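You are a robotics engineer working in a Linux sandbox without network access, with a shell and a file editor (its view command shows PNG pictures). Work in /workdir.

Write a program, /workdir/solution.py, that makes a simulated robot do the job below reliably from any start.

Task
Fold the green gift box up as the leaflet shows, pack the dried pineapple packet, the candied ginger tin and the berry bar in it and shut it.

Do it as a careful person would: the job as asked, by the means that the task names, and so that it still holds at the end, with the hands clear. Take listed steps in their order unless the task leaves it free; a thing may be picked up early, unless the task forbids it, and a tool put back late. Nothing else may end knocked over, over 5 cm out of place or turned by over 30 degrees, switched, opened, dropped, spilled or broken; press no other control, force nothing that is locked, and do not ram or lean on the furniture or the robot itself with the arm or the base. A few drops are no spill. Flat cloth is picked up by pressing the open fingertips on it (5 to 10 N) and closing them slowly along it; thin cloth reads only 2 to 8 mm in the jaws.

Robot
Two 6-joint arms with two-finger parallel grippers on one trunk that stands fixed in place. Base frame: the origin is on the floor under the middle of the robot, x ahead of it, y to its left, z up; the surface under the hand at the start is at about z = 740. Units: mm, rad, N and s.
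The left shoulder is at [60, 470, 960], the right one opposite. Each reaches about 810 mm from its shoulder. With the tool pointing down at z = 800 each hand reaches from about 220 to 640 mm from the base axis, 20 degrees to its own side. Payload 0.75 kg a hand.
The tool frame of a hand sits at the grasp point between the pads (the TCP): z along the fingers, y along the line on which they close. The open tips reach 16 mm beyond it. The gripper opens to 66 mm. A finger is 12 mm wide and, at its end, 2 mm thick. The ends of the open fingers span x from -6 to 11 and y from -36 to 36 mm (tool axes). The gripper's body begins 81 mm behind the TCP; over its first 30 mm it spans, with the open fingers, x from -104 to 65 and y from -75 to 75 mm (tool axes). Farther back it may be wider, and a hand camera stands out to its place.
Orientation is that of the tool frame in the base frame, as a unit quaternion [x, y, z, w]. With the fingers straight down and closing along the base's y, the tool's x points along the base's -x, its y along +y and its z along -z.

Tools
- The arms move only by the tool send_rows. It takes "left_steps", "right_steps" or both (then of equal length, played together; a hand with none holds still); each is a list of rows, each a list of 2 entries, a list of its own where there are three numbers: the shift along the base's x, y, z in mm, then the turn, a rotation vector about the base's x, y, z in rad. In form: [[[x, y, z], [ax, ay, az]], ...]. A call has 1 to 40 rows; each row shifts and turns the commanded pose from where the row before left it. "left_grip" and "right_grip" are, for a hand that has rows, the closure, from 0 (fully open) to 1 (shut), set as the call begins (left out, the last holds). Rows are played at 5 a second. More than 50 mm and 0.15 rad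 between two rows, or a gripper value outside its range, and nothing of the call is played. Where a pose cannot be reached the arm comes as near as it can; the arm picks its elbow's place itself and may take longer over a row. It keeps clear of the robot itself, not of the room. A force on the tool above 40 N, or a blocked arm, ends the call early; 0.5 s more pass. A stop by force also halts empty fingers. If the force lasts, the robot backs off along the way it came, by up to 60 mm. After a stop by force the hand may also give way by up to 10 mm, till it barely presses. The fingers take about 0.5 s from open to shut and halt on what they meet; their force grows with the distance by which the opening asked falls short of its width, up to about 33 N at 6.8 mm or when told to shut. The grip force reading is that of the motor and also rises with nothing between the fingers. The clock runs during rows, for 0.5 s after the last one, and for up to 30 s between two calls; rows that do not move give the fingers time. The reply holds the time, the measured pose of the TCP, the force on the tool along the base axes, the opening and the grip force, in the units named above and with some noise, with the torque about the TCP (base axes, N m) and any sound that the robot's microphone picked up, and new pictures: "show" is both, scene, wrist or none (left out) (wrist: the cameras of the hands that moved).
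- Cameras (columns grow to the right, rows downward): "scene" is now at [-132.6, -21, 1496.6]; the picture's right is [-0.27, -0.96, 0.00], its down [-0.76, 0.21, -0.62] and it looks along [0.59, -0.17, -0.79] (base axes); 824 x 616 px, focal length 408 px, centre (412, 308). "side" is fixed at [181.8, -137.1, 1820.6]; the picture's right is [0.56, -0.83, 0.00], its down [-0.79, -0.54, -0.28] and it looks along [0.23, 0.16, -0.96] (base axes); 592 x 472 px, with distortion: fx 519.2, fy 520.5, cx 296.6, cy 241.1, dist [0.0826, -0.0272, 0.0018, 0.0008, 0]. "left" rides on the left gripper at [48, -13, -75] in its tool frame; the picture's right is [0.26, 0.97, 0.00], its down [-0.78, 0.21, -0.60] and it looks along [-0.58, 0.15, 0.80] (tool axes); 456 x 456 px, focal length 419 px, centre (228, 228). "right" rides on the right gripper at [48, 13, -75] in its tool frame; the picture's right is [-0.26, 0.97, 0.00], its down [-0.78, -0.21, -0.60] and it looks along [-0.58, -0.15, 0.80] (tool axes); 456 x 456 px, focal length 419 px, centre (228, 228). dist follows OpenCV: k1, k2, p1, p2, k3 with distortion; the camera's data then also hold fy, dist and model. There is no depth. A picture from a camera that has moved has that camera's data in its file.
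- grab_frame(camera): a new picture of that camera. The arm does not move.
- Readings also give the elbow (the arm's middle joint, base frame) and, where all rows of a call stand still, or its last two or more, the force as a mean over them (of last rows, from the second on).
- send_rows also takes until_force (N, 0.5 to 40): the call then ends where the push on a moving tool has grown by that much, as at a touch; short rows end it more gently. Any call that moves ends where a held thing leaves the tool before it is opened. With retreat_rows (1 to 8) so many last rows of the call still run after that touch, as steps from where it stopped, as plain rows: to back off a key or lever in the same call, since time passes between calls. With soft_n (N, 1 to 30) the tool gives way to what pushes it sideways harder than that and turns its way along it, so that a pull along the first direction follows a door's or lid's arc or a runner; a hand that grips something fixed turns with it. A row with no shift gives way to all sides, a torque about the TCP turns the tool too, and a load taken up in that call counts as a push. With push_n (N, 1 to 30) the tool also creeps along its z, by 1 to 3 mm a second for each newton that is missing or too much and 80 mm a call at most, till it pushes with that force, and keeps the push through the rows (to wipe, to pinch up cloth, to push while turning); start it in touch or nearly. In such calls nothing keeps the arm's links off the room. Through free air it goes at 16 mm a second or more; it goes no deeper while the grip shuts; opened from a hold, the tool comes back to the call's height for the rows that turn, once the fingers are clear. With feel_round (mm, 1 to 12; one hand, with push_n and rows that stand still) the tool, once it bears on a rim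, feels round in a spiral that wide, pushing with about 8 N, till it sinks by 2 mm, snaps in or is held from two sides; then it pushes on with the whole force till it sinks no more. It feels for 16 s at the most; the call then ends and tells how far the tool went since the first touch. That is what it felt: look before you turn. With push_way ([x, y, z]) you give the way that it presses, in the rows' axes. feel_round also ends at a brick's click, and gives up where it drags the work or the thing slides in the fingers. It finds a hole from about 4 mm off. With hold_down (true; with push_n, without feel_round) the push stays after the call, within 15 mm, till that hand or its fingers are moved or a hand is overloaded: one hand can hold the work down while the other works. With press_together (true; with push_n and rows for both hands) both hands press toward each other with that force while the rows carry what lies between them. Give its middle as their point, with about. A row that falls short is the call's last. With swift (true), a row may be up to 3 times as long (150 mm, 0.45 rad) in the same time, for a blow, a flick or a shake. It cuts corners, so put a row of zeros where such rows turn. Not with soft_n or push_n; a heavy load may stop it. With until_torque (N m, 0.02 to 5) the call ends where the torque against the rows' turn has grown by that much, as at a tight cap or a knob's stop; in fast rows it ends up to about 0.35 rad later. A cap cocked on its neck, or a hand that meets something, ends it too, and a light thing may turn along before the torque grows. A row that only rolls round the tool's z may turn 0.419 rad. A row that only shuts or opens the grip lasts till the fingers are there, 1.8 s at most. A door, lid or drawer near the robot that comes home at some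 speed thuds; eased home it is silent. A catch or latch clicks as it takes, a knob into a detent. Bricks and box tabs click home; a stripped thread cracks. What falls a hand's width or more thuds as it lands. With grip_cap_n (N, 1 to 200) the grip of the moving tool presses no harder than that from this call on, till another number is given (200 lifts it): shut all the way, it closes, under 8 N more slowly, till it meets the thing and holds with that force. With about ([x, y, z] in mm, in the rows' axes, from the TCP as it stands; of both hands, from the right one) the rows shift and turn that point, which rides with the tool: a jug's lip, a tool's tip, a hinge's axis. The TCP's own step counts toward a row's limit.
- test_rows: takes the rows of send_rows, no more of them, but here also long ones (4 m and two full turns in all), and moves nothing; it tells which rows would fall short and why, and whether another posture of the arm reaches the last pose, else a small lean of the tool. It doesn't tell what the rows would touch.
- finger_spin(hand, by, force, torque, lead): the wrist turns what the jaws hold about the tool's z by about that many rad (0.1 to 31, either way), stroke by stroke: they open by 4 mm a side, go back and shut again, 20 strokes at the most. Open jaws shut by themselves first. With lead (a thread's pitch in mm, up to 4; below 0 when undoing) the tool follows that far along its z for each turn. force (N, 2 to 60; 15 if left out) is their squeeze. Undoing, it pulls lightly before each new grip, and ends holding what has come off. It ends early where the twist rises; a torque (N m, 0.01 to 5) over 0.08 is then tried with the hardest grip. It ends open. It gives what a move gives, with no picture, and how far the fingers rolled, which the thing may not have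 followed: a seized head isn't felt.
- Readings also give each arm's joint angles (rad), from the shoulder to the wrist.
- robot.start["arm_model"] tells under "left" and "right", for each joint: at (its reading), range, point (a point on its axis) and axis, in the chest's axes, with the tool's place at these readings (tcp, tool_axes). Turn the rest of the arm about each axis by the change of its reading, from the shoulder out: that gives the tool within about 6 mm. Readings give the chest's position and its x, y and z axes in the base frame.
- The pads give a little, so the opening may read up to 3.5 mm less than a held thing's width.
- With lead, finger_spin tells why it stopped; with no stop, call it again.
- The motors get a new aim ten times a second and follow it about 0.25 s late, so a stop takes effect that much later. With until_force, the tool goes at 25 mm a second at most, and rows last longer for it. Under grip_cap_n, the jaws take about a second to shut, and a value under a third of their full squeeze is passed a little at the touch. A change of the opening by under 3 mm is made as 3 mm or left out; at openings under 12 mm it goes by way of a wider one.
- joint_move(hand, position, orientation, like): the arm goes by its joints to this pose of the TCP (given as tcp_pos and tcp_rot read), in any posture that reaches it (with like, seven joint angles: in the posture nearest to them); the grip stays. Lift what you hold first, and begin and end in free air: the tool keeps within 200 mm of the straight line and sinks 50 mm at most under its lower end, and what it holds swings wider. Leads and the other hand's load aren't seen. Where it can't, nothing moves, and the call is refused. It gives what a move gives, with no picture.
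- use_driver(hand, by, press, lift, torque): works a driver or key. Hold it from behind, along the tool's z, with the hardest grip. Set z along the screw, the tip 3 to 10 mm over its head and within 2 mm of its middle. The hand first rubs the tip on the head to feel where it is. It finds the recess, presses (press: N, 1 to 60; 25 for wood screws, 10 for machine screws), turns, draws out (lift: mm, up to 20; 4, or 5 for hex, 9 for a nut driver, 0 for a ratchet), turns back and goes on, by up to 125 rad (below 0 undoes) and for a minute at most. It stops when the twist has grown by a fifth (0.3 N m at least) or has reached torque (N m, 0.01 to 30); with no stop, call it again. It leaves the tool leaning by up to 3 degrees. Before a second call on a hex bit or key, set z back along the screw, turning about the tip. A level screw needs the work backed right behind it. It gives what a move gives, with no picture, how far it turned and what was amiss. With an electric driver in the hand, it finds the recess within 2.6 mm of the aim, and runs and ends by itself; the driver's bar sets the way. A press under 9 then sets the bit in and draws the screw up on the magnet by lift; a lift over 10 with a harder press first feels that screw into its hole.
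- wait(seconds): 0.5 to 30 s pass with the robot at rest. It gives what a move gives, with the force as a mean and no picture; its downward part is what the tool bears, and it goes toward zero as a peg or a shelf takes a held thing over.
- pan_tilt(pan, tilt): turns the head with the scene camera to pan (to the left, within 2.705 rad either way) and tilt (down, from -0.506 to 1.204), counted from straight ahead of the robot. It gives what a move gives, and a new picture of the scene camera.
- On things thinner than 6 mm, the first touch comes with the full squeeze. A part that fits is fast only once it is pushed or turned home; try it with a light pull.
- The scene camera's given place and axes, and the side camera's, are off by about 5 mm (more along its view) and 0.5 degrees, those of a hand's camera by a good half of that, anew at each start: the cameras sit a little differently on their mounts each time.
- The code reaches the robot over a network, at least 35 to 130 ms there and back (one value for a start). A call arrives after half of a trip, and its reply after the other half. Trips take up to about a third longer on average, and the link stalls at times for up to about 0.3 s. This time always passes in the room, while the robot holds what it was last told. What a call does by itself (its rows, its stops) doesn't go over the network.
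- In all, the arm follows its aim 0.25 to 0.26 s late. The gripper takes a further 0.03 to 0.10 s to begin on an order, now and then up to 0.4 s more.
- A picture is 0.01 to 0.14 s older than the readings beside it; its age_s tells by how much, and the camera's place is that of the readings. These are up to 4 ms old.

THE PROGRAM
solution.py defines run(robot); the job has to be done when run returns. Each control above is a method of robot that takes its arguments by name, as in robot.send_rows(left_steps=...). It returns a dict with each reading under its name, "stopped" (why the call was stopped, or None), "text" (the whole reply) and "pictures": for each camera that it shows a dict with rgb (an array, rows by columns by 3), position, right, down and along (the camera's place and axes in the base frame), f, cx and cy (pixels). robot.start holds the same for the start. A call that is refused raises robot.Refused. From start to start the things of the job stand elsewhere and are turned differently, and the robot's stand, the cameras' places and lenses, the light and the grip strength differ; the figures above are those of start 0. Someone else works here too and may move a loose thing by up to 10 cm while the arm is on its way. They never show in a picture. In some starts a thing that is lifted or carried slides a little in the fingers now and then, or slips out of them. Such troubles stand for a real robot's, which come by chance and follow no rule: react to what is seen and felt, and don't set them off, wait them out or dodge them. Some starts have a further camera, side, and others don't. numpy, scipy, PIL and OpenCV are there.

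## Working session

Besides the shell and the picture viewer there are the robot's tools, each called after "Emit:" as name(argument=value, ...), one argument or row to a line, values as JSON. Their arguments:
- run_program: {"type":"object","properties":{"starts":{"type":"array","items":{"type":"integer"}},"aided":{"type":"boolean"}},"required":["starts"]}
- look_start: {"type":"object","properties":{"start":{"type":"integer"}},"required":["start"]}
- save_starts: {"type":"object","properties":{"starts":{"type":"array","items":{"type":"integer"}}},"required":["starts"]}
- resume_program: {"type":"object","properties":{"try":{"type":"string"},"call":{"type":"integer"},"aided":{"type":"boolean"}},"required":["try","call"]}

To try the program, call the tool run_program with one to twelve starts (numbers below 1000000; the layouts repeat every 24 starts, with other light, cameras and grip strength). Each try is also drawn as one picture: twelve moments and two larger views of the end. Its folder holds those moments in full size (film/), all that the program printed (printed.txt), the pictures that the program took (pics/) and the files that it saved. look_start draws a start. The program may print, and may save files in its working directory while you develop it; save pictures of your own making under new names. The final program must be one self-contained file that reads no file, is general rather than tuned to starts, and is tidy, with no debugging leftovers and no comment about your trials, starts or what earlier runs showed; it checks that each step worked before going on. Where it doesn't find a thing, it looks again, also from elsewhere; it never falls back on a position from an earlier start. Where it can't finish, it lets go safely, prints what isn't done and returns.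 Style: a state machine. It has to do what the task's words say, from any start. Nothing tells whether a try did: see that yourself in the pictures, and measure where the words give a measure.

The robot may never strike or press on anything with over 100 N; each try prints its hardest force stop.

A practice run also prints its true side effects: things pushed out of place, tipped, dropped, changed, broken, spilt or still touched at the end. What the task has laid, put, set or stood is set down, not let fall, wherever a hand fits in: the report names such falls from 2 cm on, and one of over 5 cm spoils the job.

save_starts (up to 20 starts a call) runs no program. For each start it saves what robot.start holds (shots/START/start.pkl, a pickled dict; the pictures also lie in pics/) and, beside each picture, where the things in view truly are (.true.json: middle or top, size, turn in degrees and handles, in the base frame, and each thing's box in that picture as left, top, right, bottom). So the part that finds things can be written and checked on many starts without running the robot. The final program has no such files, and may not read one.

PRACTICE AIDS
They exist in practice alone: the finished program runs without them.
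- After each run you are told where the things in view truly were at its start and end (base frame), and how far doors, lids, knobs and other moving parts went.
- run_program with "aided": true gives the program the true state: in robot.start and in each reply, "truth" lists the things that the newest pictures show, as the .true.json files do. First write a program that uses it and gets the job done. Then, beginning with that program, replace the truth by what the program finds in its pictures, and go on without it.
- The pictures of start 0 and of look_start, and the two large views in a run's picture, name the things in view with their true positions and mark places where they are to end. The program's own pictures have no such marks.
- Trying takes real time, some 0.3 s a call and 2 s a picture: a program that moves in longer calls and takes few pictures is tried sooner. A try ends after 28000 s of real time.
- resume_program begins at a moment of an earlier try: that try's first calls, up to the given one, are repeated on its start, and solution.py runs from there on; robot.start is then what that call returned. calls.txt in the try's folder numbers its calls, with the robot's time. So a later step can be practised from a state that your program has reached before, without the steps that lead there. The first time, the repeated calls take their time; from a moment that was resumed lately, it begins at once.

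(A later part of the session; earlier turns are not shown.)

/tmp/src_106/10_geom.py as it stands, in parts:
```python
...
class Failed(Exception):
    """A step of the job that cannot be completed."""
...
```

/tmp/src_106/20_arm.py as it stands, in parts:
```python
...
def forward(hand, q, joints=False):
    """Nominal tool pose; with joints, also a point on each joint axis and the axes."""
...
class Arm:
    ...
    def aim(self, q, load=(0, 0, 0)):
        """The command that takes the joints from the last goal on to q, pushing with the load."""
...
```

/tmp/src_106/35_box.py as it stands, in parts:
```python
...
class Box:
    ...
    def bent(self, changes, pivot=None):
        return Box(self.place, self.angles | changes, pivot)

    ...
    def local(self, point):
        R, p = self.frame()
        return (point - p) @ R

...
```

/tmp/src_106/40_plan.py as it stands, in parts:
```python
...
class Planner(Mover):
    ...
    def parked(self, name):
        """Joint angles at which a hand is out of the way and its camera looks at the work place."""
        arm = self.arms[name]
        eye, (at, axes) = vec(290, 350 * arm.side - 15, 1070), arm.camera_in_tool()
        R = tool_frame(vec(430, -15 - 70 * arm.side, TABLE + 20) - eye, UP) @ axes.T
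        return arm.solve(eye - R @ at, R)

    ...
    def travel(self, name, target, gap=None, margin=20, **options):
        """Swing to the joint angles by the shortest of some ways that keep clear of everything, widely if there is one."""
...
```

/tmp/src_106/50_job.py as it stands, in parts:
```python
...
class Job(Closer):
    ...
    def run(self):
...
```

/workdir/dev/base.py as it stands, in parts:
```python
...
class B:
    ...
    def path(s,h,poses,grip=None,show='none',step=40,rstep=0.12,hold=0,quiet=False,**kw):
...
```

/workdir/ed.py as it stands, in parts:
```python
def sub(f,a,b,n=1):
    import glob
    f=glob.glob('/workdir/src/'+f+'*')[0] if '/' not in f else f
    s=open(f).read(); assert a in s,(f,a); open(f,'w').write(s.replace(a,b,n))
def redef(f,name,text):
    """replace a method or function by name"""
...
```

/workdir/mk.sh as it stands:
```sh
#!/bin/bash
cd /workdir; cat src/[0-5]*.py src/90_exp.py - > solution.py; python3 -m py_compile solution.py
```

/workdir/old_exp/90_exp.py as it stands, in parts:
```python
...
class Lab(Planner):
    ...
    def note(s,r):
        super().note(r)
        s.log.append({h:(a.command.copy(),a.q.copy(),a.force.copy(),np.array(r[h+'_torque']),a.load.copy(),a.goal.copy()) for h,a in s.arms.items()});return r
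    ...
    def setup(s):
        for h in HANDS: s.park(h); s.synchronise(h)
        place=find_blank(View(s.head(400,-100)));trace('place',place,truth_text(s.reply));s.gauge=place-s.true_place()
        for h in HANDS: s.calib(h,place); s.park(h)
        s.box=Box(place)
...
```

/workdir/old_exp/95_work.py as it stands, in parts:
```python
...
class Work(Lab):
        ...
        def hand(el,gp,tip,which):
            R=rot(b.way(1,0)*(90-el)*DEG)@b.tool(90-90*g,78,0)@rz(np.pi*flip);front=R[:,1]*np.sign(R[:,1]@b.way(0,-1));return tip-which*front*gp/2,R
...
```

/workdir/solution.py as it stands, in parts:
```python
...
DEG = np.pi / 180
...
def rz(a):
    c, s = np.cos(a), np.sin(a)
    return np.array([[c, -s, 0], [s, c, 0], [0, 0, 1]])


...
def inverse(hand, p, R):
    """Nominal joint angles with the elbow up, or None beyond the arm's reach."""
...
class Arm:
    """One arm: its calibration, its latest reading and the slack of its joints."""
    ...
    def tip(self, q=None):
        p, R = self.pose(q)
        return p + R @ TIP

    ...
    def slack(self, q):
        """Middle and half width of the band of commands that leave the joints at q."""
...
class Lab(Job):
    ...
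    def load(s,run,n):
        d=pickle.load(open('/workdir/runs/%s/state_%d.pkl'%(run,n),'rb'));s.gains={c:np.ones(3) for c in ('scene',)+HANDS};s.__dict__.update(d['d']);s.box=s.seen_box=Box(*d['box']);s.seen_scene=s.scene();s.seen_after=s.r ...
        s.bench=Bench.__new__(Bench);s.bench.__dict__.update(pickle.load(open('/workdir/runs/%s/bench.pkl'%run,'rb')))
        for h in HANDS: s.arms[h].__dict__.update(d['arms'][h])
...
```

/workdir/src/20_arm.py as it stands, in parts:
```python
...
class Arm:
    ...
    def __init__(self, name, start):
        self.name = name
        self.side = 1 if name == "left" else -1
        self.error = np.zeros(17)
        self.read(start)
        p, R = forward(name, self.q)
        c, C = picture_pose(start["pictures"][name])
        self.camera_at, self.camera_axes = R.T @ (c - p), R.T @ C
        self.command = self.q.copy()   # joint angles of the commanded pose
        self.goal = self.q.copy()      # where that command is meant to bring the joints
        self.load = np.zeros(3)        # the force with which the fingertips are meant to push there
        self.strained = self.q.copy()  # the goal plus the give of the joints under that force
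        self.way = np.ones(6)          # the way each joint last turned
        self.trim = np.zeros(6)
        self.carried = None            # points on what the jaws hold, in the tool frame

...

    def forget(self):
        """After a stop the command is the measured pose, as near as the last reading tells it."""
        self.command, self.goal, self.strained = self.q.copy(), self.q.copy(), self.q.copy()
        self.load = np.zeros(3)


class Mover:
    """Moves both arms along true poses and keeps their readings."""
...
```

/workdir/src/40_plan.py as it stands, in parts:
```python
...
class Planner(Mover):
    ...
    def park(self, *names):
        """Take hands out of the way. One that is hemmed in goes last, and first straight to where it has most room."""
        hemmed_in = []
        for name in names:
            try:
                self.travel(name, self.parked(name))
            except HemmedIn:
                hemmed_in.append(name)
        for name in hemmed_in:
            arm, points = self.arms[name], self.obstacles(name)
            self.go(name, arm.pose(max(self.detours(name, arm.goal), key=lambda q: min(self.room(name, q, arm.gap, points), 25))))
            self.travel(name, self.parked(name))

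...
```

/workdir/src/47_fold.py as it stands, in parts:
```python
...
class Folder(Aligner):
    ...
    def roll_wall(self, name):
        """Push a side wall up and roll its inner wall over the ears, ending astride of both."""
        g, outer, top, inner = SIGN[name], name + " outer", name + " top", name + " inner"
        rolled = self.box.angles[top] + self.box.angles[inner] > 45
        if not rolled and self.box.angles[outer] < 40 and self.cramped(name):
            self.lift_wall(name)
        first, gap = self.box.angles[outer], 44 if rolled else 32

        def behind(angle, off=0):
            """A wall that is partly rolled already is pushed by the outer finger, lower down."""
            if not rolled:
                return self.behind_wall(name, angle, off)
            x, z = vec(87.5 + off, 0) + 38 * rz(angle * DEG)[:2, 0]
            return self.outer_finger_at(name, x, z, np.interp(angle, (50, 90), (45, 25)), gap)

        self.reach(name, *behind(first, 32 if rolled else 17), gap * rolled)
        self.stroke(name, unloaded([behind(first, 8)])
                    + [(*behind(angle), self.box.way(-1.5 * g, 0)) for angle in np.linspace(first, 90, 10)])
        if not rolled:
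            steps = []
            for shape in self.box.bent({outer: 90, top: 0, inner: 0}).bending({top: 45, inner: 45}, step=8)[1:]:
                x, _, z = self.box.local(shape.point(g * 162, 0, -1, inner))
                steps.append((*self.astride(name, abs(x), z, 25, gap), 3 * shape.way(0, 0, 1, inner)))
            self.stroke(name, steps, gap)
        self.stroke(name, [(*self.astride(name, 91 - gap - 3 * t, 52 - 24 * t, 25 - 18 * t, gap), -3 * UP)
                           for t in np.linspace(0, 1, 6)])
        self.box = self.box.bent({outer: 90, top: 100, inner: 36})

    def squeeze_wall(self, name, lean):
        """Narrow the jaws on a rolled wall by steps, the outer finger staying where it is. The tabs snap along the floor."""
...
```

Emit:
resume_program(
  try="105_start5111",
  call=353,
  aided=true,
)

```text
start 5111: the program ran to its end; ended at 999 s after 10 calls; force stops 0; side effects: giftbox left back ear is still touched; giftbox right inner is still touched; picture: runs/109_start5111/film.png
truly, at the start (base frame, mm): green gift box middle [491.0, -248.0, 741.0], turned -110.0 degrees; dried pineapple packet middle [401.0, 39.0, 753.0], turned -80.0 degrees; green gift box inside top [495.0, -250.0, 742.0], turned -110.0 degrees; candied ginger tin middle [615.0, 87.0, 753.0], turned -91.0 degrees; berry bar middle [494.0, 113.0, 750.0], turned -130.0 degrees; green gift box front wall middle [420.0, -223.0, 741.0], turned to 0.0 degrees (shut 90.0, open 0.0); green gift box left front ear middle [456.0, -124.0, 741.0], turned to -0.0 degrees (shut 90.0, open 0.0); filler cap middle [380.0, 190.0, 749.0], turned -90.0 degrees; green gift box right front ear middle [385.0, -323.0, 741.0], turned to -0.0 degrees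 (shut 90.0, open 0.0); chard marker middle [465.0, 225.0, 775.0], turned -90.0 degrees; green gift box left outer wall middle [528.0, -144.0, 741.0], turned to -0.0 degrees (shut 90.0, open 0.0); level float middle [375.0, 265.0, 781.0], turned -90.0 degrees; green gift box right outer wall middle [453.0, -353.0, 741.0], turned to -0.0 degrees (shut 90.0, open 0.0); green gift box left wall top middle [537.0, -118.0, 741.0], turned to -0.0 degrees (shut 90.0, open 0.0); kale marker middle [515.0, 225.0, 775.0], turned -90.0 degrees; green gift box right wall top middle [444.0, -379.0, 741.0], turned to -0.0 degrees (shut 90.0, open 0.0)
truly, at the end (base frame, mm): green gift box middle [385.0, -35.0, 741.0], turned -92.0 degrees; dried pineapple packet middle [327.0, 301.0, 753.0], turned -179.0 degrees; green gift box inside top [389.0, -36.0, 742.0], turned -92.0 degrees; candied ginger tin middle [615.0, 87.0, 753.0], turned -91.0 degrees; berry bar middle [494.0, 113.0, 750.0], turned -130.0 degrees; green gift box right inner wall middle [381.0, -117.0, 767.0], turned to 93.1 degrees (shut 90.0, open 0.0); green gift box right outer wall middle [381.0, -121.0, 766.0], turned to 89.5 degrees (shut 90.0, open 0.0); green gift box right wall top middle [381.0, -119.0, 791.0], turned to 87.0 degrees (shut 90.0, open 0.0); green gift box left back ear middle [417.0, 46.0, 764.0], turned to 91.1 degrees (shut 90.0, open 0.0); green gift box right back ear middle [410.0, -120.0, 764.0], turned to 89.5 degrees (shut 90.0, open 0.0); green gift box right front ear middle [351.0, -118.0, 766.0], turned to 89.4 degrees (shut 90.0, open 0.0); green gift box left outer wall middle [389.0, 75.0, 741.0], turned to 0.8 degrees (shut 90.0, open 0.0); green gift box left front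 ear middle [358.0, 50.0, 766.0], turned to 88.4 degrees (shut 90.0, open 0.0); green gift box left lid wing middle [489.0, 56.0, 803.0], turned to -0.8 degrees (shut 90.0, open 0.0); green gift box left wall top middle [391.0, 103.0, 742.0], turned to -0.5 degrees (shut 90.0, open 0.0); green gift box back wall middle [435.0, -38.0, 766.0], turned to 91.2 degrees (shut 90.0, open 0.0)
truly, parts that move: green gift box front wall turns from 90 (shut) to 0 (open) degrees: 0 at the start, 0 to 148.9 on the way, 87 at the end; green gift box left front ear turns from 90 (shut) to 0 (open) degrees: -0 at the start, -17.4 to 151 on the way, 88.4 at the end; green gift box right front ear turns from 90 (shut) to 0 (open) degrees: -0 at the start, -17.4 to 152.4 on the way, 89.4 at the end; green gift box left outer wall turns from 90 (shut) to 0 (open) degrees: -0 at the start, -0.2 to 1 on the way, 0.8 at the end; green gift box right outer wall turns from 90 (shut) to 0 (open) degrees: -0 at the start, -0.3 to 90.3 on the way, 89.5 at the end; green gift box left wall top turns from 90 (shut) to 0 (open) degrees: -0 at the start, -0.8 to 0.7 on the way, -0.5 at the end; green gift box right wall top turns from 90 (shut) to 0 (open) degrees: -0 at the start, -0.6 to 102.3 on the way, 87 at the end; green gift box right inner wall turns from 90 (shut) to 0 (open) degrees: -0 at the start, -0 to 95.5 on the way, 93.1 at the end
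time_s: 992.9
left_tcp_pos: [409.3, 35.4, 789.4]
left_tcp_rot: [0.003, 0.981, -0.027, 0.19]
left_ft_force: [-0.5, -0.2, -0.1]
left_mean force: [1.5, -2.43, 0.83]
left_torque: [-0.01, 0.02, 0.02]
left_finger_gap: 1.1
left_finger_force: 20.3
left_joint angles: [0.997, 0.768, 0.0, 1.365, -0.41, 0.791, 1.248]
left_elbow: [196.9, 259.2, 1134.0]
right_tcp_pos: [380.3, -114.9, 779.9]
right_tcp_rot: [0.005, 0.984, 0.007, 0.175]
right_ft_force: [0.5, -1.3, -0.2]
right_mean force: [2.21, 3.08, -1.17]
right_torque: [-0.03, -0.01, -0.01]
right_finger_gap: 8.6
right_finger_force: 0.5
right_joint angles: [0.953, 0.593, 0.0, 1.744, -0.476, 0.642, 1.323]
right_elbow: [186.0, -293.1, 1175.2]
right joints allow a turn about the tool's z of: [1.745, -4.363]
chest position: [0.1, 0.0, 960.2]
chest axes: [[1.0, 0.0, 0.0], [0.0, 1.0, 0.0], [0.0, 0.0, 1.0]]
head pan, tilt: [-0.087, 0.922]
stopped in row 3 (right hand): the held thing left the tool; the commanded pose is now the measured one
[409.3, 35.4, 789.4] [380.3, -114.9, 779.8] [0.2, 0.2, 0.3] [0.2, -0.3, 0.3]
[409.3, 35.4, 789.4] [380.3, -114.9, 779.8] [-0.4, 1.1, 0.4] [-1.0, -0.4, 0.4]
left aim False refused it found no way there; nothing moved
left aim True refused it found no way there; nothing moved
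left measured False refused it found no way there; nothing moved
left measured True refused it found no way there; nothing moved
right aim False refused it found no way there; nothing moved
right aim True refused it found no way there; nothing moved
right measured False ok [ 380.3 -114.9  779.8] [379.9, -115.6, 777.7]
right measured True ok [ 380.3 -114.9  779.8] [379.8, -115.7, 777.4]
```

```bash
cd /workdir && cat > /tmp/t.py <<'E'
import sys,pickle;sys.path.insert(0,'/workdir')
from solution import *
st=pickle.load(open('/workdir/shots/12/start.pkl','rb'))
for name,p,q in (('left',[409.3, 35.4, 789.4],[0.003, 0.981, -0.027, 0.19]),('right',[380.3, -114.9, 779.9],[0.005, 0.984, 0.007, 0.175])):
    a=Arm(name,st);a.q=inverse(name,np.array(p),Rotation.from_quat(q).as_matrix())
    m,h=a.slack(a.q);B=rz(2*DEG+np.pi/2)
    print(name,B@(a.tip(a.q+m)-a.tip(a.q)),'half',[B@(a.tip(a.q+h*np.eye(6)[j])-a.tip(a.q)) for j in (1,2)])
E
python3 /tmp/t.py; awk '$1>=357 && $1<=410' runs/105_start5111/detail.txt | grep "\] r \["| cut -c1-120; grep "\] r \[" runs/105_start5111/detail.txt | tail -40 | grep travel | cut -c1-120; grep "\] r \[" runs/105_start5110/detail.txt | tail -40 | grep travel | cut -c1-120
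```

```text
left [ 5.45  3.81 14.34] half [array([-2.35, -1.64, -8.35]), array([-1.86, -1.3 , -1.92])]
right [-5.23  3.46 10.55] half [array([ 2.15, -1.42, -6.15]), array([ 1.85, -1.22, -1.39])]
357 ['sides', 'fold_side', 'lock_wall'] r [83.  -0.  13.7] is [84.2 -2.3 17.6] gap 5.9 F [ 0.  0. 15.] ~383,-36,741/-93/
358 ['sides', 'fold_side', 'lock_wall'] r [84.2 -2.3 17.6] is [84.1  1.3 22.3] gap 5.9 F [ 1. -0.  0.] ~385,-37,743/-92/
359 ['sides', 'fold_side', 'leave'] r [84.2 -2.3 17.6] is [83.9  1.6 22.8] gap 5.9 F [ 1.  1. -0.] ~385,-36,744/-92/2 B=
360 ['fold_side', 'leave', 'grip'] r [84.2 -2.3 17.6] is [81.6  1.6 26.1] gap 23.9 F [-2. -0. -2.] ~386,-36,742/-92/0 B=
361 ['fold_side', 'leave', 'slide'] r [ 84.2 -21.1  69.3] is [ 80.6 -18.4  77. ] gap 23.9 F [-3.  2. -1.] ~386,-36,742/-
366 ['look', 'park', 'travel'] r [263.3 -77.4 259.6] is [258.1 -72.9 268.1] gap 23.9 F [-2.  3. -0.] ~386,-38,741/-92/0 
368 ['look', 'look', 'travel'] r [263.3 -77.4 259.6] is [259.1 -74.1 267.7] gap 65.5 F [-2.  3.  1.] ~386,-38,741/-92/0 
390 ['take', 'reach', 'travel'] r [ 82.6 -13.   67.5] is [ 77.9 -11.1  75. ] gap 24.4 F [ 3. -1.  0.] ~390,-39,741/-92/0
392 ['hold_wall', 'take', 'slide'] r [82.6  0.  31.7] is [77.9  0.3 38.7] gap 24.4 F [ 2. -2.  1.] ~390,-39,741/-92/0 F=
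393 ['hold_wall', 'take', 'settle'] r [82.6  0.  31.7] is [80.8  1.4 33.8] gap 24.4 F [-1. -1.  1.] ~390,-39,741/-92/0 F
394 ['hold_wall', 'take', 'settle'] r [82.6  0.  31.7] is [83.1  0.5 31.6] gap 24.4 F [ 0. -0.  0.] ~390,-39,741/-92/0 F
395 ['hold_wall', 'take', 'grip'] r [82.6  0.  31.7] is [83.3  0.1 31.3] gap 5.7 F [-1. -0.  4.] ~389,-40,741/-92/0 F=92
396 ['sides', 'fold_side', 'hold_wall'] r [82.6 -0.  31.8] is [83.4  0.2 31.2] gap 5.7 F [-1. -0. 10.] ~389,-40,741/-92/
405 ['sides', 'fold_side', 'leave'] r [82.6 -0.  31.8] is [83.4  2.9 32.8] gap 5.7 F [ 3. -2. -2.] ~391,-40,742/-91/0 F=
406 ['fold_side', 'leave', 'grip'] r [82.6 -0.  31.8] is [81.3  3.6 33.5] gap 21.6 F [-1.  2. -1.] ~391,-39,741/-91/0 F=
407 ['fold_side', 'leave', 'slide'] r [ 82.6 -17.1  78.7] is [ 82.2 -13.   80.3] gap 21.6 F [-3.  2. -3.] ~391,-40,741/-
408 ['fold_side', 'park', 'travel'] r [259.8 -76.5 259.6] is [255.2 -71.6 267.4] gap 21.6 F [-2.  2.  0.] ~391,-40,741/-
602 ['look', 'park', 'travel'] r [323.7 -71.2 259.6] is [318.5 -66.2 265.2] gap 22.1 F [-1.  3.  1.] ~370,27,741/-89/0 T
604 ['look', 'look', 'travel'] r [323.7 -71.2 259.6] is [319.2 -66.6 265.3] gap 65.9 F [0. 0. 0.] ~370,27,741/-89/0 Lid=
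608 ['take', 'reach', 'travel'] r [ 82.6 -18.9  58.6] is [ 75.1 -15.9  64.7] gap 24.4 F [-1. -0.  0.] ~370,27,741/-89/0 
631 ['look', 'park', 'travel'] r [322.8 -70.4 259.6] is [318.3 -66.5 266.8] gap 21.6 F [-2.  2.  0.] ~369,28,741/-88/0 L
633 ['look', 'look', 'travel'] r [322.8 -70.4 259.6] is [319.1 -67.9 266.9] gap 65.9 F [-1.  0. -1.] ~369,28,741/-88/0 L
637 ['take', 'reach', 'travel'] r [ 82.6 -18.9  58.6] is [ 77.1 -16.   64.6] gap 23.5 F [-0.  0.  0.] ~369,28,741/-88/0 
661 ['look', 'park', 'travel'] r [323.7 -74.8 259.6] is [317.8 -70.3 265.4] gap 21.6 F [-2.  2.  1.] ~366,32,741/-87/0 L
663 ['look', 'look', 'travel'] r [323.7 -74.8 259.6] is [318.3 -70.6 265.9] gap 65.9 F [-0.  3.  1.] ~366,32,741/-87/0 L
667 ['hold_rim', 'reach', 'travel'] r [98.9  5.  65.2] is [95.1  8.6 72.1] gap 6.5 F [ 2. -2.  1.] ~366,32,741/-87/0 F=9
697 ['look', 'park', 'travel'] r [326.  -77.8 259.6] is [321.7 -71.7 266.2] gap 13.4 F [-1.  3.  0.] ~366,34,741/-86/0 L
699 ['look', 'look', 'travel'] r [326.  -77.8 259.6] is [322.2 -72.3 266.3] gap 65.9 F [-2.  2.  0.] ~366,34,741/-86/0 L
629 ['look', 'park', 'travel'] r [320.4 -48.1 256. ] is [321.  -48.6 254.4] gap 22.0 F [-1.  2.  1.] ~365,29,741/-91/0 T
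631 ['look', 'look', 'travel'] r [320.4 -48.1 256. ] is [321.7 -49.1 253.5] gap 66.1 F [0. 2. 0.] ~365,29,741/-91/0 Tk=-
635 ['take', 'reach', 'travel'] r [ 82.6 -18.9  58.6] is [ 82.6 -19.1  58.6] gap 24.3 F [-0. -0.  1.] ~365,29,741/-91/0 
655 ['look', 'park', 'travel'] r [320.9 -45.6 256. ] is [321.1 -46.1 254.7] gap 21.8 F [-2.  3. -0.] ~365,29,741/-90/0 T
657 ['look', 'look', 'travel'] r [320.9 -45.6 256. ] is [322.1 -46.5 254.7] gap 65.7 F [-1.  2.  0.] ~365,29,741/-90/0 T
661 ['take', 'reach', 'travel'] r [ 82.6 -18.9  58.6] is [ 83.1 -18.8  56.3] gap 23.6 F [-0.  0.  1.] ~365,29,741/-90/0 
681 ['look', 'park', 'travel'] r [321.2 -49.8 256. ] is [321.8 -48.8 255.9] gap 21.6 F [-2.  3.  0.] ~365,30,741/-90/0 T
683 ['look', 'look', 'travel'] r [321.2 -49.8 256. ] is [322.3 -49.9 255.6] gap 66.1 F [-1.  1. -0.] ~365,30,741/-90/0 T
687 ['hold_rim', 'reach', 'travel'] r [98.9  5.  65.2] is [102.7   3.5  64.2] gap 6.7 F [ 2. -2.  1.] ~365,30,741/-90/0 
715 ['look', 'park', 'travel'] r [323.1 -50.5 256. ] is [325.2 -52.7 254.8] gap 13.7 F [-1.  2.  0.] ~365,36,741/-90/0 L
717 ['look', 'look', 'travel'] r [323.1 -50.5 256. ] is [326.4 -53.9 254.4] gap 66.1 F [-1.  1.  1.] ~365,36,741/-90/0 L
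```

```bash
cd /workdir && python3 - <<'E'
from ed import *
redef('20_','forget','''
    def forget(self):
        """After a stop the command is the one that holds the arm where it is, as near as the last reading tells it."""
        self.command, self.goal, self.strained = self.q + self.slack(self.q)[0], self.q.copy(), self.q.copy()
        self.load = np.zeros(3)
        self.anchored = False
''')
sub('20_','''        self.goal = self.q.copy()      # where that command''','''        self.anchored = False          # whether that command is known, and not just estimated
        self.goal = self.q.copy()      # where that command''')
redef('20_','synchronise','''
    def anchor(self, name, command):
        """Give an absolute command, so that rows start from a known one. It is refused close to the other hand."""
        arm, (p, R) = self.arms[name], forward(name, command)
        with contextlib.suppress(self.robot.Refused):
            self.note(self.robot.joint_move(hand=name, position=p.tolist(),
                                            orientation=Rotation.from_matrix(R).as_quat().tolist()))
            arm.command, arm.anchored = command, True

    def synchronise(self, name):
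        """Take up an arm where it is."""
        arm = self.arms[name]
        arm.forget()
        self.anchor(name, arm.aim(arm.q.copy()))
''')
sub('40_','''            self.travel(name, self.parked(name))

    def detours''','''            self.travel(name, self.parked(name))
        for name in names:
            if not self.arms[name].anchored:
                self.anchor(name, self.arms[name].command)

    def detours''')
sub('47_','''                           for t in np.linspace(0, 1, 6)])
        self.box = self.box.bent({outer: 90, top: 100, inner: 36})''','''                           for t in np.linspace(0, 1, 6)])
        if self.box.local(self.arms[name].tip())[2] > 44:
            raise Failed(f"the {name} jaws did not get astride of the side wall")
        self.box = self.box.bent({outer: 90, top: 100, inner: 36})''')
E
grep -n "forget\|synchronise\|anchor" src/*.py; sed -n 80,125p src/90_exp.py; grep -n "def look" -A45 src/42_look.py
```

```text
src/20_arm.py:105:        self.anchored = False          # whether that command is known, and not just estimated
src/20_arm.py:222:    def forget(self):
src/20_arm.py:226:        self.anchored = False
src/20_arm.py:245:    def anchor(self, name, command):
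src/20_arm.py:251:            arm.command, arm.anchored = command, True
src/20_arm.py:253:    def synchronise(self, name):
src/20_arm.py:256:        arm.forget()
src/20_arm.py:257:        self.anchor(name, arm.aim(arm.q.copy()))
src/20_arm.py:308:                    self.synchronise(name)
src/40_plan.py:67:            if not self.arms[name].anchored:
src/40_plan.py:68:                self.anchor(name, self.arms[name].command)
src/50_job.py:18:            self.synchronise(name)
        t=s.robot.true['green gift box'];return vec(t['centre'][0],t['centre'][1],t['yaw']*DEG)
    def true_box(s):
        return Box(s.true_place()+s.gauge,{TRUE[n[15:]]:t['now'] for n,t in s.robot.true.items() if n.startswith('green gift box') and 'now' in t})
    def true_goods(s):
        return {good_name(n):np.r_[np.array(t['centre'][:2])+s.gauge[:2],t['centre'][2],t.get('yaw',0),t.get('tilt',0)] for n,t in s.robot.true.items() if good_name(n) and 'centre' in t}
    def see_blank(s):
        v=super().see_blank()
        if 'green gift box' in s.robot.true:
            s.gauge=s.box.place-s.true_place();s.gauge[2]=wrap(s.gauge[2]);trace('blank',s.box.place[:2],round(s.box.place[2]/DEG,1),'gauge',s.gauge[:2],round(s.gauge[2]/DEG,1))
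        return v
    def align(s):
        """align"""
        if s.box is not None and s.bench is not None: s.keep()
        return super().align()
    def see_good(s,name):
        name=super().see_good(name);p=s.goods[name];trace('  good',name,p[:2],round(p[2]/DEG),'true',s.true_goods().get(KIND[name]) if s.gauge is not None else '');return name
    def record(s,kind,pics,guess,before):
        (lambda d:pickle.dump(d,open('shot_%d.pkl'%s.robot.n,'wb')))(dict(kind=kind,step=s.step,n=s.robot.n,pics={c:pics[c] for c in ('scene',LEFT,RIGHT) if c in pics},true=dict(s.robot.true),gauge=s.gauge,guess=(guess.place,guess.angles),before=(before.place,before.angles),locked=set(s.locked),fit=(s.box.place,s.box.angles),arms={h:dict(a.__dict__) for h,a in s.arms.items()},goods=dict(s.goods),packed=dict(s.packed)))
    def look(s):
        if s.reply is s.seen_after: return s.box.angles
        guess,before=s.box,s.seen_box;s.pics={}
        try: super().look()
        finally: s.record('look',s.pics,guess,before);s.pics={}
        extra=''
        if 'truth' in s.robot.last:
            t=s.true_box();A=lambda b:{n:b.angles[n]+b.angles[PANELS[n][0]] if 'inner' in n else b.angles[n] for n in CREASES if 'top' not in n}
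            big={n:A(s.box)[n]-A(t)[n] for n in A(t)};d=s.box.place-t.place
            if np.hypot(*d[:2])>2.5 or abs(wrap(d[2]))>1.5*DEG or max(map(abs,big.values()))>5: extra='ERR %.1f %.1f %.1f '%(*d[:2],wrap(d[2])/DEG)+angle_text(big,4)
        trace('LOOK',s.box.place[:2].round(),round(s.box.place[2]/DEG),angle_text(s.box.angles,4),extra,*['%s:%s'%(g[:3],np.round(np.r_[to_local(p[:2],s.box.place),p[2:]])) for g,p in s.true_goods().items() if g in map(KIND.get,s.packed)])
        s.keep()
        if s.until and s.until(s): raise KeyboardInterrupt
        return s.box.angles
    def scene(s):
        v=super().scene();s.pics['scene']=v.picture;return v
    def hand_view(s,name,picture=None):
        v=super().hand_view(name,picture);s.pics.setdefault(name,v.picture);return v
    def keep(s):
        d={k:v for k,v in s.__dict__.items() if k in('goods','packed','gauge','locked','clicks','unsure','gains')}
        pickle.dump(dict(d=d,arms={h:dict(a.__dict__) for h,a in s.arms.items()},box=(s.box.place,s.box.angles),n=s.robot.n,true=s.robot.true),open('state_%d.pkl'%s.robot.n,'wb'))
        if not os.path.exists('bench.pkl'): pickle.dump(s.bench.__dict__,open('bench.pkl','wb'));trace('holder',s.bench.find_holder(),'true',[t['centre'] for n,t in s.robot.true.items() if 'basil' in n])
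    def load(s,run,n):
        d=pickle.load(open('/workdir/runs/%s/state_%d.pkl'%(run,n),'rb'));s.gains={c:np.ones(3) for c in ('scene',)+HANDS};s.__dict__.update(d['d']);s.box=s.seen_box=Box(*d['box']);s.seen_scene=s.scene();s.seen_after=s.reply;s.robot.n=d['n'];s.robot.true=d['true'];s.stale=False
        s.bench=Bench.__new__(Bench);s.bench.__dict__.update(pickle.load(open('/workdir/runs/%s/bench.pkl'%run,'rb')))
        for h in HANDS: s.arms[h].__dict__.update(d['arms'][h])
    def run_from(s,state):
        s.survey=state;s.run()
111:    def look(self):
112-        """Measure the box from the head and from both hands, nearer by if need be. Gives the angles of its creases."""
113-        if self.reply is self.seen_after:
114-            return self.box.angles
115-        self.park(*HANDS)
116-        for name in HANDS:
117-            self.travel(name, self.parked(name), OPEN, rest=3)
118-        scene = self.scene()
119-        sights = [Sight(scene)] + [self.hand_sight(name, self.hand_view(name)) for name in HANDS]
120-        fixed = {f"{name} {part}": 90 for name in self.locked for part in ("top", "inner", "front ear", "back ear")}
121-        guesses = [self.box.bent(fixed), self.seen_box.bent(fixed)]
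122-        for shift, turn, nearer in ((84, 24, ()), (264, 176, ()), (84, 48, HANDS)):
123-            for name in nearer:
124-                sights.append(self.hand_sight(name, self.view_from_above(name, guesses[0].place)))
125-                self.park(name)
126-            box = BoxFinder(sights, guesses, fixed).find(shift, turn)
127-            agreement = [sight.agreement(Shape(box)) for sight in sights]
128-            trace("  agreement", np.array(agreement))
129-            if np.median(agreement) > 0.78:
130-                self.box = self.seen_box = box.bent({"floor": 0})
131-                self.seen_scene, self.seen_after = scene, self.reply
132-                return self.box.angles
133-            guesses = [guess.moved(box.place) for guess in guesses] if turn > 90 else guesses
134-        raise Failed("the box cannot be made out")
135-
136-    def confirm_box(self):
137-        """Make sure that the box has not been moved since the last look: card and table have not changed places."""
138-        views = self.scene(), self.seen_scene
139-        if min(cv2.erode(a.card_mask() & b.wood_mask(), np.ones((5, 5))).sum() for a, b in (views, views[::-1])) > 25:
140-            raise Failed("the box has been moved")
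141-
142-    def match_on_table(self, view, name, middle, radius):
143-        """Score, name and place of one of the goods in a view. One that has been handled may have fallen on its side."""
144-        matches = []
145-        for lying in (KIND[name], TIPPED[KIND[name]]) if name in self.unsure or name not in GOODS else [name]:
146-            score, place = find_good(view, lying, middle, radius)
147-            matches.append((score - 0.2 * (self.bench.room([place])[0] < 0) - 0.04 * (lying not in GOODS), lying, place))
148-        return max(matches, key=lambda match: match[0])
149-
150-    def see_good(self, name):
151-        """Find one of the goods on the table from close by: where it was last, else where it may be, else anywhere.
152-
153-        Gives the name that it has as it now lies."""
154-        self.park(RIGHT)
155-        for spot in self.spots_for(name):
156-            try:
```

```bash
cd /workdir && ./mk.sh <<'E'
def exp(s): s.max_fails=8;s.run()
E
```

```text
(no output)
```

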